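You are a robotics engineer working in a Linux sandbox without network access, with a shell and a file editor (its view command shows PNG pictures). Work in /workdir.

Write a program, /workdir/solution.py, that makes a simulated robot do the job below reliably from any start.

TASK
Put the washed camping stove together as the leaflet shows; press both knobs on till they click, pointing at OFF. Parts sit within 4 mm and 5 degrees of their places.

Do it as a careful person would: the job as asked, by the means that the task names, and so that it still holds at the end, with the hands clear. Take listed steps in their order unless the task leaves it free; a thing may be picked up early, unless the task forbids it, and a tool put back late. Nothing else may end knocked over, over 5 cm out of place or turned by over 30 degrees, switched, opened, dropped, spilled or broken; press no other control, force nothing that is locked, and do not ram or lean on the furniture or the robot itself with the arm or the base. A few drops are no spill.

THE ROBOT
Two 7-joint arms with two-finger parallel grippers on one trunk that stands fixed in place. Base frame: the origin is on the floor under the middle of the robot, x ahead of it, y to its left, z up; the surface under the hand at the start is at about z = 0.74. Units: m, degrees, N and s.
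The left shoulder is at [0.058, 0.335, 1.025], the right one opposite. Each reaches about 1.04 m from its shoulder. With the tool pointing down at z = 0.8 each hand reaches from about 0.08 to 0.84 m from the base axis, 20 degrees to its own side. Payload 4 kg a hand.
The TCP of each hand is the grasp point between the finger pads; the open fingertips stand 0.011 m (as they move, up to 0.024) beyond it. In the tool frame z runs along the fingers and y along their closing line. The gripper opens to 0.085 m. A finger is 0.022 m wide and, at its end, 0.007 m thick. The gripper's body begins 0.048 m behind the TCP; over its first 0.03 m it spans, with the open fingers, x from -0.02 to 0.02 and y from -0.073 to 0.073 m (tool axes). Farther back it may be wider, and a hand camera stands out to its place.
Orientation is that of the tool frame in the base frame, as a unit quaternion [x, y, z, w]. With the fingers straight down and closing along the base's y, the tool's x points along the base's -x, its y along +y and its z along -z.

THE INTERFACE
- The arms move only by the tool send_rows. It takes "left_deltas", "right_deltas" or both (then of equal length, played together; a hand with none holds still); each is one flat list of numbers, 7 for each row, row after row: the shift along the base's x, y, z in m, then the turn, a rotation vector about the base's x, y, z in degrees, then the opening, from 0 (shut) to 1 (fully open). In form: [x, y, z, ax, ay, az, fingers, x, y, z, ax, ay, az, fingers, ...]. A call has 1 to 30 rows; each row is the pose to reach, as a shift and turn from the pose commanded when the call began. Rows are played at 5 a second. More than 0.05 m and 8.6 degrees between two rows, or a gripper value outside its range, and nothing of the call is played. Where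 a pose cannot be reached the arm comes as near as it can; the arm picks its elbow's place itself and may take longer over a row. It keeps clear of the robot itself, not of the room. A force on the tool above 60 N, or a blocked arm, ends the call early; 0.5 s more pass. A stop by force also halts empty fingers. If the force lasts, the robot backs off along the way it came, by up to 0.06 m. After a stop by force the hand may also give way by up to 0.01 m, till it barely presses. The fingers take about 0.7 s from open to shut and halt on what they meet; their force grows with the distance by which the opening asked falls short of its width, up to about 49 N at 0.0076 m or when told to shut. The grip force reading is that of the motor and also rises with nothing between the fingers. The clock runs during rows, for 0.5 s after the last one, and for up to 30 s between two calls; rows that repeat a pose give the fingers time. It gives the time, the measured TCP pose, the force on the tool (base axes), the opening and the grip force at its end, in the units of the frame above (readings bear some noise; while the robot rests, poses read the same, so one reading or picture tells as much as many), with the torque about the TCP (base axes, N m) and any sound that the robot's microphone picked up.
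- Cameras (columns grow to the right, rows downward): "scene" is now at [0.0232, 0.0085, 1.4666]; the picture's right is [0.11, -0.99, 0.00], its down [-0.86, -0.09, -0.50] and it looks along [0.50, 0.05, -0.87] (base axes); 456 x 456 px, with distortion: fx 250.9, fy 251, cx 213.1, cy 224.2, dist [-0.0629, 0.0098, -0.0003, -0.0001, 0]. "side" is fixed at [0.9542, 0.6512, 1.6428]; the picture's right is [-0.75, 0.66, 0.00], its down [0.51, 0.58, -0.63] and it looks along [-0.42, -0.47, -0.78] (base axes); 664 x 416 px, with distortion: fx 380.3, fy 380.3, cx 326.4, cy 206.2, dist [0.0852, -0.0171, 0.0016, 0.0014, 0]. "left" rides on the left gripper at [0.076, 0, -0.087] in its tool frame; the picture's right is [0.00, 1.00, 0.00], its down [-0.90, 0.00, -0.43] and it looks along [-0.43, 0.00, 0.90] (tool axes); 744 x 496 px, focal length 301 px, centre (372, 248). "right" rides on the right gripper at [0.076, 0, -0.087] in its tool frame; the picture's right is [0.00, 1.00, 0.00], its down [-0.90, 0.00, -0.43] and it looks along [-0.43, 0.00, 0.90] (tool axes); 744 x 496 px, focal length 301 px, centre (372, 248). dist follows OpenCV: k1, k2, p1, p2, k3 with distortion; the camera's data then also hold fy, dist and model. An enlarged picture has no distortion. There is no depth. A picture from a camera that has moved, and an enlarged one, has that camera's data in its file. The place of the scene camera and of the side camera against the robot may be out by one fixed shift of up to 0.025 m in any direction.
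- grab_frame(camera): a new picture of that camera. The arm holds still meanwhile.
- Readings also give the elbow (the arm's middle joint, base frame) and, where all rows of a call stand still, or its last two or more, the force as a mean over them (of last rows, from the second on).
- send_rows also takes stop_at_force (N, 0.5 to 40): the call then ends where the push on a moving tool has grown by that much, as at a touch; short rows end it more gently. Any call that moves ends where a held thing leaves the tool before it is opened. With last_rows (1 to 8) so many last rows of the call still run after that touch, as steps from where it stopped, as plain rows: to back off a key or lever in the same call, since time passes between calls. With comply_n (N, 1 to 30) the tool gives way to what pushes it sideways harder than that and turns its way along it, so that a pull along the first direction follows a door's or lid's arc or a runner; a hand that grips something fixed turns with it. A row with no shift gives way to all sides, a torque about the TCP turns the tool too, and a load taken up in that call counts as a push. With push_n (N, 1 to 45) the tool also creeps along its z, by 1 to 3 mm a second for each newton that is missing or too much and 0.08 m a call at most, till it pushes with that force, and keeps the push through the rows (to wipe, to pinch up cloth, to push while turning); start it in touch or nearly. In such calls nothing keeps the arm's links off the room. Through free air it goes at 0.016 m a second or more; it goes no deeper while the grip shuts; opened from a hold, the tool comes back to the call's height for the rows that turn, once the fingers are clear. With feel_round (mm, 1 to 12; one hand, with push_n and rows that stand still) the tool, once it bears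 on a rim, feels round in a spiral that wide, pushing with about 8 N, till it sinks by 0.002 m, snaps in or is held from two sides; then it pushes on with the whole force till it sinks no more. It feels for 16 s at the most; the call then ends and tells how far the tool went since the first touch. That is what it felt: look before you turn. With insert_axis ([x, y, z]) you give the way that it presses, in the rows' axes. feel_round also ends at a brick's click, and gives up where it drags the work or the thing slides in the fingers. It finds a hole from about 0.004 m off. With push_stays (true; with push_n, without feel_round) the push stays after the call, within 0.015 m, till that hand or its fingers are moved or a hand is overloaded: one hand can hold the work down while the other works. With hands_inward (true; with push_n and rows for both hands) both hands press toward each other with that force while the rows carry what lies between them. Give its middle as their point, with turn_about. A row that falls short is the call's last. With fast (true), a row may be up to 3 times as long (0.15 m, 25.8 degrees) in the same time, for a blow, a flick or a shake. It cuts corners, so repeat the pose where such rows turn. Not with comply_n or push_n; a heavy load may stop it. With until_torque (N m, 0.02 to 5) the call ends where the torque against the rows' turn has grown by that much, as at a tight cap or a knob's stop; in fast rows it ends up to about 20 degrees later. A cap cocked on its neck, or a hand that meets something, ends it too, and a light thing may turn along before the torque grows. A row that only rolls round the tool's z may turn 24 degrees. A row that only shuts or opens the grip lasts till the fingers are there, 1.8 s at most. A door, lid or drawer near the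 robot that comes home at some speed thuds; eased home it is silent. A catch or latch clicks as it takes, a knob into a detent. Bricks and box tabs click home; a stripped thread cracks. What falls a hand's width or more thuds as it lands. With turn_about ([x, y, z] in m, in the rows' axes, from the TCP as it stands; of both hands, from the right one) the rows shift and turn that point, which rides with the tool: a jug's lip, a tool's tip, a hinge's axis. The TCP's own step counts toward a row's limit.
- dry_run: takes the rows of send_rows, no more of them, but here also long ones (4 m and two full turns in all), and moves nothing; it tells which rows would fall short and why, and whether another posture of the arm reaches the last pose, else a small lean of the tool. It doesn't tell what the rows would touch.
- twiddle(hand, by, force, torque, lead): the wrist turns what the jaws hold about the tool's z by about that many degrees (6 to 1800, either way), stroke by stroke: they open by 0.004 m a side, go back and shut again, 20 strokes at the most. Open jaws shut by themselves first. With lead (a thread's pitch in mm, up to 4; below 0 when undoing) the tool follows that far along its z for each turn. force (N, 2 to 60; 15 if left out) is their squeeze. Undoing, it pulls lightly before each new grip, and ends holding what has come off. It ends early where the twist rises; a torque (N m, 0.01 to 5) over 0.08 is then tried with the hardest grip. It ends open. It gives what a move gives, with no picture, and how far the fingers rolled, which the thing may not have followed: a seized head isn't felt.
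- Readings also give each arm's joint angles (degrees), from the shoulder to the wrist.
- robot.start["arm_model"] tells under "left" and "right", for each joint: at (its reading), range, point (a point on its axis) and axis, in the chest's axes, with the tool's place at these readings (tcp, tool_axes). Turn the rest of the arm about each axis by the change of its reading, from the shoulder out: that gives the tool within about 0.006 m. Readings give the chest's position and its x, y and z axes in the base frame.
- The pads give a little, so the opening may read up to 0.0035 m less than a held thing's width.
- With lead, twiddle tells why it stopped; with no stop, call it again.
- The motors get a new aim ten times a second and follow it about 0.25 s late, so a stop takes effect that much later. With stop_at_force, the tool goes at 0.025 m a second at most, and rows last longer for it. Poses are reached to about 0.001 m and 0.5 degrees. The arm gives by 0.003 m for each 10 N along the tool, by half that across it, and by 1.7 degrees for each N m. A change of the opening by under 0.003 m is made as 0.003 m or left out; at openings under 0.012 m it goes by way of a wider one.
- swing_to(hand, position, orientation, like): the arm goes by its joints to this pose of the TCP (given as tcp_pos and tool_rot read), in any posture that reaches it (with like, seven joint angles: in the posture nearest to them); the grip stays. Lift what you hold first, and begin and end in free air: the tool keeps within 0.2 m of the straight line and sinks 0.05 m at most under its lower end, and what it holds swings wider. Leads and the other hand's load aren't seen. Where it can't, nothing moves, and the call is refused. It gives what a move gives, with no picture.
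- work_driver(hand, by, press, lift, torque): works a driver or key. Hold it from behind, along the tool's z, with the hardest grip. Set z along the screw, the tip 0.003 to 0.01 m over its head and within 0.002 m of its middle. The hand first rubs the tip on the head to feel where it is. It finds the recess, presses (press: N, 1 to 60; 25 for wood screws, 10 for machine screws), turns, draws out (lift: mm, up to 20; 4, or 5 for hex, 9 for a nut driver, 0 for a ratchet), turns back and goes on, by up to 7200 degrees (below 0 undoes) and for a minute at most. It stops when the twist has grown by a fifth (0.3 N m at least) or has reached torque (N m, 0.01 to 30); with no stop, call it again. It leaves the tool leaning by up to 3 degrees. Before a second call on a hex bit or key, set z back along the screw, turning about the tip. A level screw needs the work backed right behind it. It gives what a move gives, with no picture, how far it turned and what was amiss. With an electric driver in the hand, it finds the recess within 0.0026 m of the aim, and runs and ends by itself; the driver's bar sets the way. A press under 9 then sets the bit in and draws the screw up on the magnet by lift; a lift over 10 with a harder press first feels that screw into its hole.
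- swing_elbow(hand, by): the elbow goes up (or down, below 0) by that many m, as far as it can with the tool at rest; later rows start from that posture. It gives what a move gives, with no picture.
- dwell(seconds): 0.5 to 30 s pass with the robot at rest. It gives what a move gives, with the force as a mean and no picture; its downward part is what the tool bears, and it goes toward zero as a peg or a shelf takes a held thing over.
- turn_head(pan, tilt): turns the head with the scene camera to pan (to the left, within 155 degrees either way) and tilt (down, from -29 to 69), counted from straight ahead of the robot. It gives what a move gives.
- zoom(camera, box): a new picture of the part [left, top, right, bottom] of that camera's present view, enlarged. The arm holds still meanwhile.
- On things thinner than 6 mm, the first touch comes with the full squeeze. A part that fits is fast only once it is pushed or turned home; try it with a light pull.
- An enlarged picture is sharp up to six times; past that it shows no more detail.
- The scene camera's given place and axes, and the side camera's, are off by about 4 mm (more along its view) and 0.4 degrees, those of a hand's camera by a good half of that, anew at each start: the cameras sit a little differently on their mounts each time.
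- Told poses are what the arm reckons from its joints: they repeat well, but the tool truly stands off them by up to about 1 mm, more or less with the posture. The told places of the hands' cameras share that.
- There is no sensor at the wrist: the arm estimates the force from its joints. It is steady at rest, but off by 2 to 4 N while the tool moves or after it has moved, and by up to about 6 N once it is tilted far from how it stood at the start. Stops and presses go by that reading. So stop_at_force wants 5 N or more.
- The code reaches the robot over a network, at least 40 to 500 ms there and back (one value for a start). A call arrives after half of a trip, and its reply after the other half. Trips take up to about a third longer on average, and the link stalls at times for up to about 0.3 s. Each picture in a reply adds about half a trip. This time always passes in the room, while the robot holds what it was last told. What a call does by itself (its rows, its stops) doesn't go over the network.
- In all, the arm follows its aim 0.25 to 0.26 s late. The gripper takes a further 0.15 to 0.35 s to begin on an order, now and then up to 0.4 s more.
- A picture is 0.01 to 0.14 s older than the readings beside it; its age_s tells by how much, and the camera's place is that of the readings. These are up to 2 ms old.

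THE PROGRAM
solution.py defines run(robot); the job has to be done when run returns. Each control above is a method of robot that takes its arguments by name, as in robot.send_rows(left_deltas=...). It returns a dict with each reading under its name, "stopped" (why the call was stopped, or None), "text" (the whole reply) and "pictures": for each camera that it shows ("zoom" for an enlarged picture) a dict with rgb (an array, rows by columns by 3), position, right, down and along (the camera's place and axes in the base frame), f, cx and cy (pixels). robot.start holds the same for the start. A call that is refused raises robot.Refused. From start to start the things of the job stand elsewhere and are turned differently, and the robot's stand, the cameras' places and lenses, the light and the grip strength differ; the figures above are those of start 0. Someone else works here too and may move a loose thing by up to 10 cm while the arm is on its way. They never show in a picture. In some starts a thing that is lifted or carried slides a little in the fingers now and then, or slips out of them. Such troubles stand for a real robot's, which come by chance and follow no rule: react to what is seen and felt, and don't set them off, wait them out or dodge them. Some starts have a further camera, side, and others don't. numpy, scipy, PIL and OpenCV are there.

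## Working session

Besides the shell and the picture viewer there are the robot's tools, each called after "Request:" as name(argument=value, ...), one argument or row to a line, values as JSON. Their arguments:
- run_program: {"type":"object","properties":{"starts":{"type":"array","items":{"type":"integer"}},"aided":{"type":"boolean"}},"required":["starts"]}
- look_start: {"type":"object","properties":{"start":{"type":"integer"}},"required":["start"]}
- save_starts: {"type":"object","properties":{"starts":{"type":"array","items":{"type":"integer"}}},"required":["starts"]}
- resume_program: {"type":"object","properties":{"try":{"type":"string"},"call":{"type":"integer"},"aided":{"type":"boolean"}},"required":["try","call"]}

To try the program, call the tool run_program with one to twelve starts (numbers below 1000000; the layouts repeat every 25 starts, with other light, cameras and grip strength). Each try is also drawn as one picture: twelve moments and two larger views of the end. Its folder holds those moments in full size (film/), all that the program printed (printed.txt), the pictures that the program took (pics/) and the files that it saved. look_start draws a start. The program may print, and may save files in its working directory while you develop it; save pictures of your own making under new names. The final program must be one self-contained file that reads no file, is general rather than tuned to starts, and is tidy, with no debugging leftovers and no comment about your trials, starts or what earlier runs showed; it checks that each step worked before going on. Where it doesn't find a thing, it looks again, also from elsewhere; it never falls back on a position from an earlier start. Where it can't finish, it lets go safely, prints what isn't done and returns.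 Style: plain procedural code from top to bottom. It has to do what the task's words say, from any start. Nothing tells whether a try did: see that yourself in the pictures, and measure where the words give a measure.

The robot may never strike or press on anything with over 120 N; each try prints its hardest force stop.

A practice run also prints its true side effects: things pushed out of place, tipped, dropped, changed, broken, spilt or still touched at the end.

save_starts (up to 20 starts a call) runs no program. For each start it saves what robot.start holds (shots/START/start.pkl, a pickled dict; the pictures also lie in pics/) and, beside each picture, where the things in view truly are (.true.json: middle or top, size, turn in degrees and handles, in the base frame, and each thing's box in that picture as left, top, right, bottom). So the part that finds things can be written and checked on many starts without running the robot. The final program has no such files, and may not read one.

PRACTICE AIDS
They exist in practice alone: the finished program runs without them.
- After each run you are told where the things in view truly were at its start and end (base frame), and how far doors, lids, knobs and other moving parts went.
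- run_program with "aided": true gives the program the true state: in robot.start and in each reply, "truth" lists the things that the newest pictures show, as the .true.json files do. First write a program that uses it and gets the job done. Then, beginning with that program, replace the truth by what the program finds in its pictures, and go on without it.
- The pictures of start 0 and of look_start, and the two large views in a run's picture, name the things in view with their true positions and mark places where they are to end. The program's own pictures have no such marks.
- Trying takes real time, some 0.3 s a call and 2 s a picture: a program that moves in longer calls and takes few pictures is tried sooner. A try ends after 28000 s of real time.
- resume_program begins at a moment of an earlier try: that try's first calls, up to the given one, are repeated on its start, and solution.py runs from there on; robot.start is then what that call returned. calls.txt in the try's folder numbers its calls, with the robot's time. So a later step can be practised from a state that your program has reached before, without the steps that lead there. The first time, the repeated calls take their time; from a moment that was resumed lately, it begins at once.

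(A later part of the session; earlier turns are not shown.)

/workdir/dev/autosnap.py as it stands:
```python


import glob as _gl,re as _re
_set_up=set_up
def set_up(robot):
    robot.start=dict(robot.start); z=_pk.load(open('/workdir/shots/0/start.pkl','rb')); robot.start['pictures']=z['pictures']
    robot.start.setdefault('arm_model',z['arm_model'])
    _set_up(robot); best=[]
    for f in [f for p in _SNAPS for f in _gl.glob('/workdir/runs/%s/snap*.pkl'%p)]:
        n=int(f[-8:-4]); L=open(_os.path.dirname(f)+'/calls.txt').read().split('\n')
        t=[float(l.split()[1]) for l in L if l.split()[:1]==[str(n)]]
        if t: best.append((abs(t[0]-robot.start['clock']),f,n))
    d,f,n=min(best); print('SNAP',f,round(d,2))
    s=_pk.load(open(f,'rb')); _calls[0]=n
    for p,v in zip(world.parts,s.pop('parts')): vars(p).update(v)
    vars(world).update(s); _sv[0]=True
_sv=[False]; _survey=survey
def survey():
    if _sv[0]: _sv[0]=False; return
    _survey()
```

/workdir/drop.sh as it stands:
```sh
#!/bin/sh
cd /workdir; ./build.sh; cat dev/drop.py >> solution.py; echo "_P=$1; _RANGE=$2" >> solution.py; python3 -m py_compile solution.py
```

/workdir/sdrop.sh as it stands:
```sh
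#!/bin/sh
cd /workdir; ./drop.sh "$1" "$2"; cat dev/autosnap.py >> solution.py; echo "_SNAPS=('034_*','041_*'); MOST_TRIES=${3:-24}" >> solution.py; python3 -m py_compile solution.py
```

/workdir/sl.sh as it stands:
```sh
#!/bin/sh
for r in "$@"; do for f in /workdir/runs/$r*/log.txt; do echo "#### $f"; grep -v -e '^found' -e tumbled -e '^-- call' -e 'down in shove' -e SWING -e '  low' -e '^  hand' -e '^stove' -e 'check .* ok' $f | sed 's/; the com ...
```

```bash
cd /workdir && ./sl.sh 058 | grep -v '^  seat' | cut -c1-200 | sed -n 1,75p; cat dev/drop.py
```

```text
#### /workdir/runs/058_start659/log.txt
calib left #000 q0.96 [ 76.2   2.7 -87.1]
calib right #002 q0.94 [ 73.8  -1.7 -83.2]
== drip ring (left) t=20 ('left', 'lean 0', 'cost 0.2') 
The drip ring (left): it is not where it was
  confirm #019 q0.99 stands [-181.  338.  -59.] err [-1.7 -0.1 -0.5] tilt 0.0/0
== drip ring (left) t=56 ('left', 'lean 0', 'cost 0.2') 
  down in put_on_seat True [ 0.1 -0.   0.2] F [-0.5, -1.5, 2.4]
== drip ring (right) t=87 ('right', 'lean 0', 'cost 0.0') 
  down in put_on_seat True [0.1 0.2 0.4] F [-0.4, 3.0, 0.0]
== large burner body (left) t=117 ('left', 'lean 10', 'cost 1.3') 
  down in put_on_seat True [ 0.6 -0.6 -0.6] F [-0.4, 0.3, 1.2]
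== small burner body (right) t=150 ('right', 'lean 0', 'cost 0.0') 
  down in put_on_seat True [-0.2 -0.3  0.6] F [0.7, 2.9, -0.2]
== large flame ring (left) t=177 ('right', 'lean 5', 'cost 1.2') 
  down in put_on_seat True [-0.   0.2  0. ] F [0.2, 0.6, -0.6]
== small flame ring (right) t=197 ('right', 'lean 0', 'cost 0.0') 
  down in put_on_seat True [-0.  -0.2  0.1] F [-0.1, 3.0, 0.9]
== large burner cap (left) t=219 ('left', 'lean 10', 'cost 1.3') 
   STOPPED stopped in row 5 (left hand): the held thing left the tool 235.4 [('left', ([599., 454., 863.]))]
The large burner cap (left): stopped in row 5 (left hand): the held thing left the tool
  confirm #050 q0.96 stands [-74. 571. -58.] err [-1.1 -0.5  0.3] tilt 0.0/0
== large burner cap (left) t=250 ('left', 'lean 10', 'cost 1.3') 
  down in put_on_seat True [ 0.9  0.1 -0.1] F [0.1, -1.0, 2.6]
== small burner cap (right) t=271 ('right', 'lean 0', 'cost 0.0') 
   STOPPED stopped in row 5 (right hand): the held thing left the tool 288.7 [('right', ([ 547., -504.,  865.]))]
The small burner cap (right): stopped in row 5 (right hand): the held thing left the tool
  confirm #060 q0.89 stray [-102. -343.  -43.] err [-1.  -1.4  0.4] tilt 180.0/180
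== small burner cap (right) t=304 ('right', 'lean 20', 'cost 23.4') TILT 180 goal 75
  down in put_on_table True [-1.2 -1.   5.7] F [-0.6, 3.5, -1.4]
  down in put_on_table True [-1.4 -0.8 -0.6] F [-3.5, 2.3, 2.4]
  confirm #065 q0.97 stands [-226. -332.  -58.] err [-0.3 -0.1  0.6] tilt 0.0/0
== small burner cap (right) t=354 ('right', 'lean 0', 'cost 0.0') 
  down in put_on_seat True [-0.   0.5  0.4] F [0.0, 3.2, 0.0]
== pan support (left) t=376 ('left', 'lean 0', 'cost 0.7') 
  down in put_on_seat True [ 0.2 -0.4 -0.2] F [-0.4, -0.3, -0.6]
== pan support (right) t=405 ('right', 'lean 0', 'cost 0.3') 
  down in put_on_seat True [-0.2  0.   0.2] F [-0.1, 2.4, -2.3]
== knob (left) t=436 ('left', 'lean 0', 'cost 3.1') 
  down in put_on_seat True [-0.1 -0.2  8. ] F [0.1, 0.1, 2.0]
  down in put_on_seat True [0.3 0.  0.1] F [-0.7, -0.5, 3.5]
  down in press_knob True [ 0.3 -0.1 -0. ] F [-0.4, -0.8, 2.2]
   [heard: snap ('snap') at 505.9 in press_knob]
  pressed [-10.8, 7.7, 35.6] [ 0.1 -0.  -1.5]
== knob (right) t=508 ('right', 'lean 0', 'cost 1.3') 
  down in put_on_seat True [-0.4  0.6  0.9] F [-0.2, 0.8, -0.4]
  down in press_knob True [-0.  -0.1 -0. ] F [-0.3, 3.2, 0.1]
   [heard: snap ('snap') at 559.2 in press_knob]
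  pressed [-5.8, 0.1, 22.6] [-0.3 -0.2 -1.3]
== wind shield (left) t=562 ('left', 'lean 5', 'cost 0.7') 
  down in put_on_seat True [ 0.2  0.5 -0.1] F [-1.1, -1.6, 1.7]
== wind shield (right) t=592 ('right', 'lean 15', 'cost 2.1') 
  down in put_on_seat True [ 0.9 -0.1  0.2] F [1.0, 1.1, -0.3]
The stove is put together.
JOINTS [-116.7   -2.2  -85.3   34.8  -17.1   -0.8  -86. ] [ 50.7 119.2  36.5 135.3  41.8  94.6 102.2]
END t=636 cpu=36


_rng=np.random.default_rng(int(abs(1e6*np.sin(_time.time()*1e3))))
_take2=take; _had=set()
def take(part,choose):
    way=_take2(part,choose); way.fall=1e9
    i=[p is part for p in world.parts].index(True)
    if i not in _had and _rng.random()<_P[i//2]: way.fall=_rng.uniform(*_RANGE)
    _had.add(i); return way
_play=play
def play(paths,**options):
    way=world.carried
    if not way or way.hand not in paths or options or not hasattr(way,'fall'): return _play(paths,**options)
    hand=way.hand; poses=paths[hand]; start=tool_pose(hand)
    d=np.cumsum(norm(np.diff([place_of(p) for p in [start]+poses],axis=0),axis=1))
    if d[-1]<way.fall:
        way.fall-=d[-1]; return _play(paths)
    k=int(np.argmax(d>=way.fall)); way.fall=1e9; poses=(poses+poses[-1:]*3)[:min(k+3,30)]; numbers=[]
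    for i,pose in enumerate(poses):
        rotation = Rotation.from_matrix(pose[:3, :3] @ start[:3, :3].T).as_rotvec(degrees=True)
        numbers += [*(place_of(pose) - place_of(start)) / 1000, *rotation, 0 if i<k else min(way.part.kind.width+14,85)/85]
    world.reading=world.robot.send_rows(**{hand+'_deltas':[float(v) for v in numbers]})
    _play({hand:[tool_pose(hand)]*5})
    print('DROP',name_of(way.part),place_of(inv(world.stove)@tool_pose(hand)@way.held).round())
    return 'the held thing left the tool'
```

```bash
cd /workdir && grep -n swing runs/057_start*/calls.txt; cat runs/057_start659/printed.txt; sed -n 100,135p runs/057_start659/calls.txt | tr '\n' ';'; ls runs/057_start659/film
```

```text
runs/057_start659/calls.txt:176:176 307.0 s swing_to
The large flame ring (left): stopped in row 7 (right hand): the held thing left the tool; the commanded pose is now the measured one
The right arm keeps its posture: it found no way there; nothing moved
The small flame ring (right): stopped in row 4 (right hand): the held thing left the tool; the commanded pose is now the measured one
The right arm keeps its posture: it found no way there; nothing moved
The small burner cap (right): it is not where it was
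The pan support (left): stopped in row 7 (left hand): the held thing left the tool; the commanded pose is now the measured one
The stove is put together.
100 145.3 s send_rows;101 146.8 s send_rows;102 146.9 s zoom;103 148.0 s send_rows;104 149.5 s send_rows;105 151.3 s send_rows;106 153.2 s send_rows;107 154.8 s dwell;108 155.8 s send_rows;109 157.6 s send_rows;110 157.6 s grab_frame;111 161.6 s send_rows;112 165.6 s send_rows;113 165.7 s grab_frame;114 167.5 s send_rows;115 167.6 s grab_frame;116 173.8 s send_rows;117 174.0 s grab_frame;118 174.1 s zoom;119 179.2 s send_rows;120 184.0 s send_rows;121 185.5 s send_rows;122 188.1 s send_rows;123 189.9 s send_rows;124 191.9 s send_rows;125 197.2 s send_rows;126 202.6 s send_rows;127 206.0 s send_rows;128 207.8 s send_rows;129 209.9 s send_rows;130 211.5 s send_rows;131 213.4 s send_rows;132 214.6 s send_rows;133 220.4 s send_rows;134 224.4 s send_rows;135 228.1 s send_rows;00_0s.png
01_29s.png
02_66s.png
03_88s.png
04_112s.png
05_142s.png
06_208s.png
07_266s.png
08_345s.png
09_428s.png
10_592s.png
11_667s.png
```

```bash
cd /workdir && sed -n 133,180p runs/057_start659/calls.txt | tr '\n' ';'; cat > solution.py <<'E'
def run(robot):
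    s=robot.start
    print(s['clock'], s['right_joint angles'], s['right_tcp_pos'], s['right_tool_rot'], s['right_elbow'])
    print([ (round(a,1),r) for a,r in zip(s['arm_model']['right']['at'], s['arm_model']['right']['range'])] if 'arm_model' in s else None)
E
```

```text
133 220.4 s send_rows;134 224.4 s send_rows;135 228.1 s send_rows;136 228.2 s grab_frame;137 229.9 s send_rows;138 229.9 s grab_frame;139 231.6 s send_rows;140 231.6 s grab_frame;141 237.5 s send_rows;142 237.6 s grab_frame;143 237.7 s zoom;144 239.7 s send_rows;145 241.2 s send_rows;146 241.3 s zoom;147 243.0 s send_rows;148 244.7 s send_rows;149 246.7 s send_rows;150 249.3 s send_rows;151 249.4 s zoom;152 249.6 s zoom;153 251.2 s send_rows;154 252.2 s send_rows;155 253.3 s send_rows;156 254.3 s send_rows;157 256.2 s send_rows;158 257.8 s send_rows;159 259.2 s send_rows;160 259.3 s zoom;161 260.6 s send_rows;162 265.9 s send_rows;163 269.6 s send_rows;164 271.1 s send_rows;165 271.2 s zoom;166 272.3 s send_rows;167 273.9 s send_rows;168 276.1 s send_rows;169 277.3 s send_rows;170 278.9 s dwell;171 280.4 s send_rows;172 283.8 s send_rows;173 286.7 s send_rows;174 286.7 s grab_frame;175 289.6 s send_rows;176 307.0 s swing_to;177 310.0 s send_rows;178 310.1 s grab_frame;179 311.8 s send_rows;180 311.9 s grab_frame;
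```

Request:
resume_program(
  try="057_start659",
  call=135,
)

```text
start 659: the program ran to its end; ended at 228 s after 0 calls; force stops 0; side effects: none; picture: runs/059_start659/film.png
truly, at the start (base frame, m): drip ring middle [0.555, 0.175, 0.747], turned -91.0 degrees; large burner body middle [0.403, 0.107, 0.75], turned 130.0 degrees; large flame ring middle [0.47, -0.007, 0.748], turned -81.0 degrees; large burner cap middle [0.602, 0.454, 0.747], turned -61.0 degrees; pan support middle [0.726, 0.207, 0.768], turned -97.0 degrees; wind shield middle [0.623, 0.328, 0.786], turned -93.0 degrees; drip ring middle [0.491, -0.389, 0.747], turned 103.0 degrees; small burner body middle [0.423, -0.276, 0.75], turned 153.0 degrees; small flame ring middle [0.471, -0.201, 0.748], turned -95.0 degrees; small burner cap middle [0.548, -0.505, 0.747], turned -59.0 degrees; pan support middle [0.695, -0.4, 0.768], turned -70.0 degrees; wind shield middle [0.72, -0.546, 0.786], turned -90.0 degrees; stove knob middle [0.457, -0.089, 0.75], turned 99.0 degrees; stove knob middle [0.426, -0.141, 0.75], turned 173.0 degrees; camping stove middle [0.657, -0.1, 0.781], turned -90.0 degrees; shield stand middle [0.623, 0.328, 0.755], turned -93.0 degrees
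truly, at the end (base frame, m): drip ring middle [0.674, -0.005, 0.805], turned -117.0 degrees; large burner body middle [0.674, -0.005, 0.813], turned 134.0 degrees; large flame ring middle [0.459, 0.166, 0.748], turned 54.0 degrees; large burner cap middle [0.602, 0.454, 0.747], turned -61.0 degrees; pan support middle [0.726, 0.207, 0.768], turned -97.0 degrees; wind shield middle [0.623, 0.328, 0.786], turned -93.0 degrees; drip ring middle [0.675, -0.194, 0.805], turned 112.0 degrees; small burner body middle [0.675, -0.195, 0.813], turned 152.0 degrees; small flame ring middle [0.471, -0.201, 0.748], turned -95.0 degrees; small burner cap middle [0.548, -0.505, 0.747], turned -59.0 degrees; pan support middle [0.695, -0.4, 0.768], turned -70.0 degrees; wind shield middle [0.72, -0.546, 0.786], turned -90.0 degrees; stove knob middle [0.457, -0.089, 0.75], turned 99.0 degrees; stove knob middle [0.426, -0.141, 0.75], turned 173.0 degrees; camping stove middle [0.657, -0.1, 0.781], turned -90.0 degrees; shield stand middle [0.623, 0.328, 0.755], turned -93.0 degrees
228.1 [23.8, 20.6, 87.2, 99.5, 159.3, -80.3, -148.2] [0.3307, -0.5599, 1.0505] [0.953, -0.302, -0.002, -0.001] [0.206, -0.278, 1.416]
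[(-26.3, [-175.0, 175.0]), (32.2, [-126.0, 126.0]), (-66.3, [-175.0, 175.0]), (82.2, [2.0, 145.0]), (29.6, [-175.0, 175.0]), (84.4, [-117.0, 117.0]), (140.6, [-175.0, 175.0])]
```

```bash
cd /workdir && ./sdrop.sh "[0,0,0,0,0,0,1]" "(70,400)" 32
```

```text
(no output)
```

Request:
resume_program(
  try="034_start202",
  call=310,
  aided=true,
)

```text
start 202: the program ran to its end; ended at 816 s after 147 calls; force stops 0; side effects: none; picture: runs/060_start202/film.png
truly, at the start (base frame, m): drip ring middle [0.621, 0.336, 0.747], turned -92.0 degrees; large burner body middle [0.485, -0.112, 0.75], turned -101.0 degrees; large flame ring middle [0.41, 0.168, 0.748], turned 65.0 degrees; large burner cap middle [0.511, 0.463, 0.747], turned -69.0 degrees; pan support middle [0.789, 0.31, 0.768], turned -99.0 degrees; wind shield middle [0.657, 0.467, 0.786], turned -67.0 degrees; drip ring middle [0.524, -0.324, 0.747], turned -171.0 degrees; small burner body middle [0.434, -0.183, 0.75], turned -86.0 degrees; small flame ring middle [0.417, 0.015, 0.748], turned 122.0 degrees; small burner cap middle [0.517, -0.552, 0.747], turned 42.0 degrees; pan support middle [0.695, -0.3, 0.768], turned -70.0 degrees; wind shield middle [0.575, -0.455, 0.786], turned -102.0 degrees; stove knob middle [0.5, 0.056, 0.75], turned 123.0 degrees; stove knob middle [0.494, -0.041, 0.75], turned -63.0 degrees; camping stove middle [0.657, 0.0, 0.781], turned -90.0 degrees; shield stand middle [0.575, -0.455, 0.755], turned -102.0 degrees
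truly, at the end (base frame, m): drip ring middle [0.674, 0.094, 0.805], turned -111.0 degrees; large burner body middle [0.674, 0.094, 0.813], turned -141.0 degrees; large flame ring middle [0.675, 0.094, 0.825], turned 74.0 degrees; large burner cap middle [0.675, 0.095, 0.835], turned -109.0 degrees; pan support middle [0.675, 0.094, 0.826], turned 180.0 degrees; wind shield middle [0.664, 0.186, 0.84], turned -90.0 degrees; drip ring middle [0.675, -0.095, 0.805], turned -150.0 degrees; small burner body middle [0.674, -0.095, 0.813], turned -86.0 degrees; small flame ring middle [0.675, -0.094, 0.825], turned 102.0 degrees; small burner cap middle [0.675, -0.093, 0.835], turned 92.0 degrees; pan support middle [0.675, -0.094, 0.826], turned 0.0 degrees; wind shield middle [0.664, -0.186, 0.84], turned -90.0 degrees; stove knob middle [0.57, 0.032, 0.811], turned -90.0 degrees; stove knob middle [0.57, -0.032, 0.811], turned -90.0 degrees; shield stand middle [0.575, -0.453, 0.755], turned -105.0 degrees; shield stand middle [0.656, 0.467, 0.755], turned -67.0 degrees
The stove is put together.
JOINTS [-115.4   -6.5 -111.5   29.4 -131.7 -101.9  -92.4] [ 50.9 100.2  40.3 135.5  17.1  82.4 140.4]
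END t=816 cpu=52
```

Request:
resume_program(
  try="034_start204",
  call=305,
  aided=true,
)

```text
start 204: the program ran to its end; ended at 848 s after 184 calls; force stops 0; side effects: none; picture: runs/061_start204/film.png
truly, at the start (base frame, m): drip ring middle [0.509, 0.323, 0.747], turned 13.0 degrees; large burner body middle [0.449, 0.183, 0.75], turned -88.0 degrees; large flame ring middle [0.471, 0.085, 0.748], turned 0.0 degrees; large burner cap middle [0.53, 0.527, 0.747], turned 150.0 degrees; pan support middle [0.695, 0.297, 0.768], turned 176.0 degrees; wind shield middle [0.67, 0.428, 0.786], turned -91.0 degrees; drip ring middle [0.568, -0.296, 0.747], turned -114.0 degrees; small burner body middle [0.436, -0.198, 0.75], turned -95.0 degrees; small flame ring middle [0.464, -0.125, 0.748], turned -111.0 degrees; small burner cap middle [0.432, -0.377, 0.747], turned 1.0 degrees; pan support middle [0.764, -0.304, 0.768], turned -93.0 degrees; wind shield middle [0.721, -0.458, 0.786], turned -110.0 degrees; stove knob middle [0.475, 0.014, 0.75], turned -62.0 degrees; stove knob middle [0.469, -0.057, 0.75], turned 30.0 degrees; shield stand middle [0.67, 0.428, 0.755], turned -91.0 degrees; camping stove middle [0.657, 0.0, 0.781], turned -90.0 degrees
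truly, at the end (base frame, m): drip ring middle [0.675, 0.094, 0.805], turned -7.0 degrees; large burner body middle [0.674, 0.094, 0.813], turned -88.0 degrees; large flame ring middle [0.675, 0.094, 0.825], turned 10.0 degrees; large burner cap middle [0.676, 0.095, 0.835], turned 109.0 degrees; pan support middle [0.675, 0.094, 0.826], turned 90.0 degrees; wind shield middle [0.665, 0.186, 0.84], turned -90.0 degrees; drip ring middle [0.675, -0.094, 0.805], turned -114.0 degrees; small burner body middle [0.675, -0.095, 0.813], turned -95.0 degrees; small flame ring middle [0.675, -0.095, 0.825], turned -120.0 degrees; small burner cap middle [0.676, -0.094, 0.835], turned 31.0 degrees; pan support middle [0.676, -0.095, 0.826], turned -90.0 degrees; wind shield middle [0.664, -0.186, 0.84], turned 90.0 degrees; stove knob middle [0.57, 0.032, 0.811], turned -89.0 degrees; stove knob middle [0.57, -0.032, 0.811], turned -90.0 degrees
The stove is put together.
JOINTS [-110.4   -6.3  -50.4   46.2  -61.3    4.4  -83.4] [ 40.5  95.3  27.9 136.   33.4  82.7  79.9]
END t=848 cpu=65
```

Request:
resume_program(
  try="034_start206",
  call=271,
  aided=true,
)

```text
start 206: the program ran to its end; ended at 645 s after 77 calls; force stops 0; side effects: none; picture: runs/062_start206/film.png
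truly, at the start (base frame, m): drip ring middle [0.485, 0.294, 0.747], turned -91.0 degrees; large burner body middle [0.489, 0.189, 0.75], turned -96.0 degrees; large flame ring middle [0.443, 0.104, 0.748], turned -90.0 degrees; large burner cap middle [0.491, 0.428, 0.747], turned -67.0 degrees; pan support middle [0.695, 0.3, 0.768], turned -110.0 degrees; wind shield middle [0.684, 0.458, 0.786], turned -93.0 degrees; drip ring middle [0.475, -0.281, 0.747], turned 14.0 degrees; small burner body middle [0.595, -0.481, 0.75], turned 95.0 degrees; small flame ring middle [0.488, -0.142, 0.748], turned 120.0 degrees; small burner cap middle [0.44, -0.442, 0.747], turned 137.0 degrees; pan support middle [0.695, -0.3, 0.768], turned -70.0 degrees; wind shield middle [0.754, -0.451, 0.786], turned -77.0 degrees; stove knob middle [0.467, 0.038, 0.75], turned 154.0 degrees; stove knob middle [0.498, -0.075, 0.75], turned -76.0 degrees; camping stove middle [0.657, 0.0, 0.781], turned -90.0 degrees; shield stand middle [0.684, 0.458, 0.755], turned -93.0 degrees
truly, at the end (base frame, m): drip ring middle [0.674, 0.094, 0.805], turned -90.0 degrees; large burner body middle [0.675, 0.095, 0.813], turned -96.0 degrees; large flame ring middle [0.675, 0.094, 0.825], turned -80.0 degrees; large burner cap middle [0.675, 0.094, 0.835], turned -97.0 degrees; pan support middle [0.675, 0.094, 0.826], turned 180.0 degrees; wind shield middle [0.664, 0.187, 0.841], turned -90.0 degrees; drip ring middle [0.674, -0.095, 0.805], turned 22.0 degrees; small burner body middle [0.674, -0.095, 0.813], turned 136.0 degrees; small flame ring middle [0.674, -0.094, 0.825], turned 124.0 degrees; small burner cap middle [0.675, -0.094, 0.835], turned 177.0 degrees; pan support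 middle [0.674, -0.094, 0.826], turned 0.0 degrees; wind shield middle [0.663, -0.186, 0.84], turned -90.0 degrees; stove knob middle [0.57, 0.032, 0.811], turned -90.0 degrees; stove knob middle [0.57, -0.032, 0.811], turned -90.0 degrees
The stove is put together.
JOINTS [-23.8   6.7 -10.4  40.5 -12.7   6.1 -20.8] [ 26.7  55.2  29.7 125.7   7.5  88.8  31.4]
END t=645 cpu=5
```

Request:
resume_program(
  try="034_start207",
  call=301,
  aided=true,
)

```text
start 207: the program ran to its end; ended at 878 s after 160 calls; force stops 0; side effects: none; picture: runs/063_start207/film.png
truly, at the start (base frame, m): drip ring middle [0.48, 0.343, 0.747], turned -109.0 degrees; large burner body middle [0.534, 0.154, 0.75], turned -88.0 degrees; large flame ring middle [0.473, 0.002, 0.748], turned -110.0 degrees; large burner cap middle [0.646, 0.434, 0.747], turned -135.0 degrees; pan support middle [0.695, 0.2, 0.768], turned -110.0 degrees; wind shield middle [0.655, 0.325, 0.786], turned -90.0 degrees; drip ring middle [0.531, -0.386, 0.747], turned -88.0 degrees; small burner body middle [0.423, -0.361, 0.75], turned 50.0 degrees; small flame ring middle [0.486, -0.278, 0.748], turned -98.0 degrees; small burner cap middle [0.411, -0.458, 0.747], turned -64.0 degrees; pan support middle [0.695, -0.4, 0.768], turned -70.0 degrees; wind shield middle [0.71, -0.56, 0.786], turned -70.0 degrees; stove knob middle [0.442, -0.077, 0.75], turned 99.0 degrees; stove knob middle [0.475, -0.184, 0.75], turned 145.0 degrees; camping stove middle [0.657, -0.1, 0.781], turned -90.0 degrees; shield stand middle [0.655, 0.325, 0.755], turned -90.0 degrees
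truly, at the end (base frame, m): drip ring middle [0.674, -0.006, 0.805], turned -159.0 degrees; large burner body middle [0.674, -0.006, 0.813], turned -101.0 degrees; large flame ring middle [0.675, -0.006, 0.825], turned -120.0 degrees; large burner cap middle [0.674, -0.006, 0.835], turned -176.0 degrees; pan support middle [0.674, -0.007, 0.826], turned -180.0 degrees; wind shield middle [0.664, 0.086, 0.84], turned -90.0 degrees; drip ring middle [0.675, -0.194, 0.805], turned -81.0 degrees; small burner body middle [0.674, -0.195, 0.813], turned 60.0 degrees; small flame ring middle [0.675, -0.194, 0.825], turned -97.0 degrees; small burner cap middle [0.675, -0.194, 0.835], turned -34.0 degrees; pan support middle [0.675, -0.194, 0.826], turned 0.0 degrees; wind shield middle [0.665, -0.286, 0.84], turned -90.0 degrees; stove knob middle [0.57, -0.068, 0.811], turned -90.0 degrees; stove knob middle [0.57, -0.132, 0.811], turned -90.0 degrees
The stove is put together.
JOINTS [-106.1   -6.9  -65.5   39.3  -64.5    4.9  -41.2] [ 60.4  98.4  55.2 133.   19.3  86.4  85.2]
END t=878 cpu=64
```

```bash
cd /workdir && ./sl.sh 060 061 062 063 | grep -v -e '^  seat' -e SNAP -e 'down in put_on_seat' -e JOINTS | cut -c1-170
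```

```text
#### /workdir/runs/060_start202/log.txt
== wind shield (left) t=488 ('left', 'lean 0', 'cost 0.0') 
   [heard: thud ('thud') at 506.2 in travel]
DROP wind shield (left) [-36. 325.  81.]
The wind shield (left): the held thing left the tool
  confirm #005 q0.88 stray [-25. 359. -57.] err [-0.9 -0.6  0.5] yaw 44.5 tilt 90.0/90
== overhang from [659. 317. 742.] top -75 (16.5, ([ 414., -420.,  742.]), -35)
   STOPPED stopped in row 3 (left hand): the held thing left the tool 549.4 [('left', ([654., 322., 795.]))]
  shoved spread fingertips (14,) [[-14.0, 0.0], [-10.0, 10.0], [0.0, 0.0]] -36
  confirm #010 q0.91 stray [  1. 362. -57.] err [ 0.  -0.8  0.5] yaw 44.9 tilt 90.0/90
== overhang from [660. 321. 742.] top -110 (11.7, ([ 414., -420.,  742.]), 0)
  shoved shut fingertips (14,) [[0.0, -40.0], [-246.0, -40.0], [-246.0, -450.0]] 0
  confirm #015 q0.86 stray [-248.  -89.  -57.] err [ 0.7 -0.2  0.5] yaw 44.3 tilt 90.0/90
== overhang from [ 413. -130.  742.] top -109 (8.9, ([ 414., -360.,  742.]), 0)
  shoved shut fingertips (14,) [[0.0, -100.0], [1.0, -100.0], [1.0, -230.0]] 0
  confirm #020 q0.83 stray [-248. -321.  -57.] err [1.2 1.  0.5] yaw 60.0 tilt 90.0/90
== wind shield (left) t=672 ('right', 'lean 25', 'cost 7.4') TILT 90 goal 0
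== wind shield (right) t=720 ('right', 'lean 0', 'cost 0.2') 
The right arm keeps its posture: it found no way there; nothing moved
   [heard: thud ('thud') at 737.5 in rise]
DROP wind shield (right) [-100. -454.  112.]
The wind shield (right): the held thing left the tool
The right arm keeps its posture: it found no way there; nothing moved
  confirm #028 q0.80 stray [ -89. -455.  -42.] err [-0.2  0.3 -0.8] yaw -0.6 tilt 10.5/11
== wind shield (right) t=770 ('right', 'lean 0', 'cost 0.0') TILT 10 goal 0
The stove is put together.
END t=816 cpu=52
#### /workdir/runs/061_start204/log.txt
== wind shield (left) t=476 ('left', 'lean 0', 'cost 0.0') 
   [heard: thud ('thud') at 496.7 in travel]
DROP wind shield (left) [-50. 211.  80.]
The wind shield (left): the held thing left the tool
  confirm #005 q0.94 stray [-42. 225. -58.] err [-0.4  0.5 -0.2] yaw 0.0 tilt 20.9/22
  shoved shut fingertips () [[-75.0, -0.0]] 0
  confirm #010 q0.94 stray [-110.  234.  -58.] err [ 0.7  0.1 -0. ] yaw 0.0 tilt 27.3/29
== wind shield (left) t=540 ('left', 'lean 0', 'cost 0.2') TILT 27 goal 0
== wind shield (right) t=567 ('right', 'lean 10', 'cost 1.4') 
   [heard: thud ('thud') at 589.0 in travel]
DROP wind shield (right) [ -17. -322.  110.]
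The wind shield (right): the held thing left the tool
  confirm #023 q0.94 stray [  11. -363.  -56.] err [ 1.  -0.8  0.5] yaw -9.6 tilt 90.0/90
== overhang from [ 691. -321.  742.] top 84 (16.4, ([ 416., -420.,  742.]), 166)
  shoved shut fingertips (14,) [[0.0, 0.0], [-179.0, 0.0], [-179.0, -19.0]] 0
  confirm #028 q0.93 stray [-168. -380.  -56.] err [ 1.1 -0.6  0.5] yaw 0.5 tilt 90.0/90
== overhang from [ 512. -339.  742.] top 84 (16.3, ([ 416., -420.,  742.]), 166)
   STOPPED stopped in row 3 (right hand): the held thing left the tool 671.9 [('right', ([ 510., -337.,  791.]))]
  shoved spread fingertips (14,) [[-14.0, 0.0], [-10.0, 10.0], [0.0, 0.0]] 75
  confirm #033 q0.84 stray [-123. -349.  -56.] err [2.  0.6 0.5] yaw -0.7 tilt 90.0/90
== overhang from [ 513. -333.  742.] top 157 (12.7, ([ 416., -420.,  742.]), 93)
   STOPPED stopped in row 3 (right hand): the held thing left the tool 711.1 [('right', ([ 511., -330.,  790.]))]
  shoved spread fingertips (14,) [[-14.0, 0.0], [-10.0, 10.0], [0.0, 0.0]] 75
  confirm #038 q0.91 stray [-138. -297.  -56.] err [ 1.3 -0.3  0.5] yaw 0.2 tilt 90.0/90
== overhang from [ 511. -330.  742.] top -129 (1.9, ([ 416., -420.,  742.]), 0)
  shoved shut fingertips (14,) [[0.0, -80.0], [-95.0, -80.0], [-95.0, -90.0]] 0
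  confirm #043 q0.90 stray [-233. -385.  -56.] err [1.  0.1 0.5] yaw 55.4 tilt 90.0/90
== wind shield (right) t=771 ('right', 'lean 5', 'cost 1.4') TILT 90 goal 0
The stove is put together.
END t=848 cpu=65
#### /workdir/runs/062_start206/log.txt
== wind shield (left) t=495 ('left', 'lean 0', 'cost 0.4') 
   [heard: thud ('thud') at 514.6 in rise]
DROP wind shield (left) [ 11. 459.  80.]
The wind shield (left): the held thing left the tool
== wind shield (left) t=526 ('left', 'lean 0', 'cost 0.3') 
== wind shield (right) t=552 ('right', 'lean 15', 'cost 2.4') 
DROP wind shield (right) [  80. -452.  109.]
The wind shield (right): the held thing left the tool
== wind shield (right) t=583 ('right', 'lean 15', 'cost 2.5') 
The stove is put together.
END t=645 cpu=5
#### /workdir/runs/063_start207/log.txt
== wind shield (left) t=524 ('left', 'lean 5', 'cost 0.7') 
   [heard: thud ('thud') at 545.8 in travel]
DROP wind shield (left) [-60. 212.  80.]
The wind shield (left): the held thing left the tool
  confirm #005 q0.87 stray [-44. 283. -57.] err [-0.   1.2  0.5] yaw 45.0 tilt 90.0/90
== overhang from [629. 140. 742.] top -90 (10.0, ([ 414., -340.,  742.]), -20)
  shoved shut fingertips (14,) [[0.0, 20.0], [-159.0, 20.0], [-159.0, 79.0]] 0
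  confirm #010 q0.85 stray [-207.  365.  -57.] err [-1.5  1.   0.5] yaw 45.4 tilt 90.0/90
== overhang from [467. 222. 742.] top -90 (10.6, ([ 414., -340.,  742.]), -20)
   STOPPED stopped in row 3 (left hand): the held thing left the tool 635.9 [('left', ([464., 226., 788.]))]
  shoved spread fingertips (14,) [[-14.0, 0.0], [-10.0, 10.0], [0.0, 0.0]] -21
  confirm #015 q0.93 stray [-194.  366.  -57.] err [0.1 0.3 0.5] yaw -0.2 tilt 90.0/90
== overhang from [465. 225. 742.] top -110 (6.6, ([ 414., -340.,  742.]), 0)
  shoved shut fingertips (14,) [[0.0, -100.0], [-51.0, -100.0], [-51.0, -450.0]] 0
  confirm #020 q0.87 stray [-245.  -83.  -57.] err [1.2 0.7 0.5] yaw 44.6 tilt 90.0/90
== overhang from [ 415. -223.  742.] top -108 (3.6, ([ 414., -340.,  742.]), 0)
  shoved shut fingertips (14,) [[0.0, -100.0], [-1.0, -100.0], [-1.0, -117.0]] 0
  confirm #025 q0.86 stray [-245. -200.  -57.] err [0.1 0.8 0.5] yaw 66.8 tilt 90.0/90
== wind shield (left) t=750 ('right', 'lean 15', 'cost 2.8') TILT 90 goal 0
== wind shield (right) t=802 ('right', 'lean 15', 'cost 2.6') 
DROP wind shield (right) [  37. -460.  113.]
The wind shield (right): the held thing left the tool
== wind shield (right) t=831 ('right', 'lean 15', 'cost 2.8') 
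The stove is put together.
END t=878 cpu=64
```

Request:
resume_program(
  try="034_start208",
  call=277,
  aided=true,
)

```text
start 208: the program ran to its end; ended at 1125 s after 258 calls; force stops 0; side effects: none; picture: runs/064_start208/film.png
truly, at the start (base frame, m): drip ring middle [0.558, 0.352, 0.747], turned 77.0 degrees; large burner body middle [0.503, 0.237, 0.75], turned -97.0 degrees; large flame ring middle [0.494, 0.153, 0.748], turned -94.0 degrees; large burner cap middle [0.562, 0.6, 0.747], turned -86.0 degrees; pan support middle [0.798, 0.336, 0.768], turned -180.0 degrees; wind shield middle [0.63, 0.493, 0.786], turned -99.0 degrees; drip ring middle [0.517, -0.317, 0.747], turned 25.0 degrees; small burner body middle [0.585, -0.479, 0.75], turned 174.0 degrees; small flame ring middle [0.547, -0.141, 0.748], turned -128.0 degrees; small burner cap middle [0.464, -0.155, 0.747], turned -76.0 degrees; pan support middle [0.742, -0.253, 0.768], turned -69.0 degrees; wind shield middle [0.705, -0.375, 0.786], turned -90.0 degrees; stove knob middle [0.528, 0.065, 0.75], turned -105.0 degrees; stove knob middle [0.523, 0.0, 0.75], turned 91.0 degrees; camping stove middle [0.708, 0.05, 0.781], turned -90.0 degrees; shield stand middle [0.63, 0.493, 0.755], turned -99.0 degrees
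truly, at the end (base frame, m): drip ring middle [0.725, 0.144, 0.805], turned 47.0 degrees; large burner body middle [0.724, 0.145, 0.813], turned -107.0 degrees; large flame ring middle [0.724, 0.144, 0.825], turned -95.0 degrees; large burner cap middle [0.724, 0.144, 0.835], turned -136.0 degrees; pan support middle [0.725, 0.144, 0.826], turned -180.0 degrees; wind shield middle [0.715, 0.236, 0.84], turned 90.0 degrees; drip ring middle [0.725, -0.045, 0.805], turned 86.0 degrees; small burner body middle [0.724, -0.045, 0.813], turned -145.0 degrees; small flame ring middle [0.725, -0.044, 0.825], turned -128.0 degrees; small burner cap middle [0.725, -0.044, 0.835], turned -76.0 degrees; pan support middle [0.725, -0.044, 0.826], turned 0.0 degrees; wind shield middle [0.714, -0.136, 0.84], turned -90.0 degrees; stove knob middle [0.62, 0.082, 0.811], turned -90.0 degrees; stove knob middle [0.62, 0.018, 0.811], turned -90.0 degrees; shield stand middle [0.63, 0.493, 0.755], turned -99.0 degrees
The stove is put together.
JOINTS [-94.9  -6.4 -42.5  35.2 -89.3   5.1 -67.7] [ 65.3  96.2  58.  135.6  16.5 100.1 102. ]
END t=1125 cpu=111
```

Request:
resume_program(
  try="034_start209",
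  call=327,
  aided=true,
)

```text
start 209: the program ran to its end; ended at 635 s after 79 calls; force stops 0; side effects: none; picture: runs/065_start209/film.png
truly, at the start (base frame, m): drip ring middle [0.555, 0.175, 0.747], turned -91.0 degrees; large burner body middle [0.403, 0.107, 0.75], turned 130.0 degrees; large flame ring middle [0.47, -0.007, 0.748], turned -81.0 degrees; large burner cap middle [0.602, 0.454, 0.747], turned -61.0 degrees; pan support middle [0.726, 0.207, 0.768], turned -97.0 degrees; wind shield middle [0.623, 0.328, 0.786], turned -93.0 degrees; drip ring middle [0.491, -0.389, 0.747], turned 103.0 degrees; small burner body middle [0.423, -0.276, 0.75], turned 153.0 degrees; small flame ring middle [0.471, -0.201, 0.748], turned -95.0 degrees; small burner cap middle [0.548, -0.505, 0.747], turned -59.0 degrees; pan support middle [0.695, -0.4, 0.768], turned -70.0 degrees; wind shield middle [0.72, -0.546, 0.786], turned -90.0 degrees; stove knob middle [0.457, -0.089, 0.75], turned 99.0 degrees; stove knob middle [0.426, -0.141, 0.75], turned 173.0 degrees; camping stove middle [0.657, -0.1, 0.781], turned -90.0 degrees; shield stand middle [0.623, 0.328, 0.755], turned -93.0 degrees
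truly, at the end (base frame, m): drip ring middle [0.675, -0.006, 0.805], turned -121.0 degrees; large burner body middle [0.674, -0.005, 0.813], turned 140.0 degrees; large flame ring middle [0.675, -0.006, 0.825], turned -95.0 degrees; large burner cap middle [0.676, -0.006, 0.835], turned -104.0 degrees; pan support middle [0.675, -0.006, 0.826], turned -90.0 degrees; wind shield middle [0.664, 0.086, 0.84], turned -90.0 degrees; drip ring middle [0.675, -0.195, 0.805], turned 121.0 degrees; small burner body middle [0.675, -0.195, 0.813], turned 153.0 degrees; small flame ring middle [0.675, -0.195, 0.825], turned -105.0 degrees; small burner cap middle [0.676, -0.195, 0.835], turned -24.0 degrees; pan support middle [0.676, -0.195, 0.826], turned 0.0 degrees; wind shield middle [0.663, -0.286, 0.84], turned -90.0 degrees; stove knob middle [0.57, -0.068, 0.811], turned -90.0 degrees; stove knob middle [0.57, -0.132, 0.811], turned -89.0 degrees
The stove is put together.
JOINTS [-34.3   7.  -17.7  33.4 -13.9   9.6 -23.8] [ 33.4  54.6  41.3 129.   11.7  88.6  25.3]
END t=635 cpu=5
```

Request:
resume_program(
  try="034_start210",
  call=300,
  aided=true,
)

```text
start 210: the program ran to its end; ended at 891 s after 208 calls; force stops 0; side effects: none; picture: runs/066_start210/film.png
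truly, at the start (base frame, m): drip ring middle [0.589, 0.245, 0.747], turned -97.0 degrees; large burner body middle [0.523, 0.367, 0.75], turned -73.0 degrees; large flame ring middle [0.505, 0.07, 0.748], turned -126.0 degrees; large burner cap middle [0.573, 0.488, 0.747], turned -59.0 degrees; pan support middle [0.795, 0.27, 0.768], turned 175.0 degrees; wind shield middle [0.705, 0.375, 0.786], turned -90.0 degrees; drip ring middle [0.504, -0.371, 0.747], turned -92.0 degrees; small burner body middle [0.625, -0.541, 0.75], turned 16.0 degrees; small flame ring middle [0.547, -0.18, 0.748], turned -29.0 degrees; small burner cap middle [0.549, -0.6, 0.747], turned -6.0 degrees; pan support middle [0.923, -0.357, 0.768], turned 167.0 degrees; wind shield middle [0.677, -0.429, 0.786], turned -111.0 degrees; stove knob middle [0.531, -0.034, 0.75], turned 106.0 degrees; stove knob middle [0.503, -0.104, 0.75], turned 43.0 degrees; shield stand middle [0.677, -0.429, 0.755], turned -111.0 degrees; camping stove middle [0.707, -0.05, 0.781], turned -90.0 degrees
truly, at the end (base frame, m): drip ring middle [0.725, 0.045, 0.805], turned -148.0 degrees; large burner body middle [0.724, 0.045, 0.813], turned -94.0 degrees; large flame ring middle [0.723, 0.045, 0.825], turned -116.0 degrees; large burner cap middle [0.723, 0.045, 0.835], turned -99.0 degrees; pan support middle [0.724, 0.043, 0.826], turned 90.0 degrees; wind shield middle [0.715, 0.136, 0.84], turned -90.0 degrees; drip ring middle [0.725, -0.144, 0.805], turned -62.0 degrees; small burner body middle [0.724, -0.145, 0.813], turned 58.0 degrees; small flame ring middle [0.725, -0.144, 0.825], turned -28.0 degrees; small burner cap middle [0.725, -0.144, 0.835], turned 48.0 degrees; pan support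 middle [0.726, -0.144, 0.826], turned 180.0 degrees; wind shield middle [0.715, -0.236, 0.84], turned 90.0 degrees; stove knob middle [0.62, -0.018, 0.811], turned -90.0 degrees; stove knob middle [0.62, -0.082, 0.811], turned -90.0 degrees
The stove is put together.
JOINTS [-101.5   -4.1  -50.9   21.4 -170.7  -75.5  -64.5] [ 55.   95.8  44.3 135.9  37.9  90.8 175.2]
END t=891 cpu=82
```

Request:
resume_program(
  try="034_start211",
  call=291,
  aided=true,
)

```text
start 211: the program ran to its end; ended at 874 s after 194 calls; force stops 0; side effects: none; picture: runs/067_start211/film.png
truly, at the start (base frame, m): drip ring middle [0.548, 0.323, 0.747], turned 75.0 degrees; large burner body middle [0.515, 0.19, 0.75], turned -90.0 degrees; large flame ring middle [0.524, 0.112, 0.748], turned -96.0 degrees; large burner cap middle [0.552, 0.481, 0.747], turned -12.0 degrees; pan support middle [0.745, 0.3, 0.768], turned -110.0 degrees; wind shield middle [0.714, 0.461, 0.786], turned -75.0 degrees; drip ring middle [0.605, -0.309, 0.747], turned -89.0 degrees; small burner body middle [0.48, -0.247, 0.75], turned -96.0 degrees; small flame ring middle [0.526, -0.14, 0.748], turned -28.0 degrees; small burner cap middle [0.564, -0.443, 0.747], turned -99.0 degrees; pan support middle [0.747, -0.32, 0.768], turned 91.0 degrees; wind shield middle [0.811, -0.458, 0.786], turned -87.0 degrees; stove knob middle [0.493, 0.034, 0.75], turned -23.0 degrees; stove knob middle [0.526, -0.074, 0.75], turned 25.0 degrees; shield stand middle [0.714, 0.461, 0.755], turned -75.0 degrees; camping stove middle [0.707, 0.0, 0.781], turned -90.0 degrees
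truly, at the end (base frame, m): drip ring middle [0.724, 0.094, 0.805], turned 35.0 degrees; large burner body middle [0.725, 0.095, 0.813], turned -80.0 degrees; large flame ring middle [0.724, 0.095, 0.825], turned -86.0 degrees; large burner cap middle [0.724, 0.094, 0.835], turned -52.0 degrees; pan support middle [0.725, 0.095, 0.826], turned 180.0 degrees; wind shield middle [0.713, 0.186, 0.84], turned -90.0 degrees; drip ring middle [0.724, -0.094, 0.805], turned -59.0 degrees; small burner body middle [0.724, -0.094, 0.813], turned -86.0 degrees; small flame ring middle [0.724, -0.094, 0.825], turned -39.0 degrees; small burner cap middle [0.724, -0.094, 0.835], turned -69.0 degrees; pan support middle [0.724, -0.095, 0.826], turned 180.0 degrees; wind shield middle [0.713, -0.186, 0.84], turned -90.0 degrees; stove knob middle [0.62, 0.032, 0.811], turned -89.0 degrees; stove knob middle [0.62, -0.032, 0.811], turned -90.0 degrees
The stove is put together.
JOINTS [ -49.    -5.8  -30.1   46.7  -32.8    4.5 -120.9] [ 56.9  91.9  60.2 140.3  78.1  94.3  33.6]
END t=874 cpu=95
```

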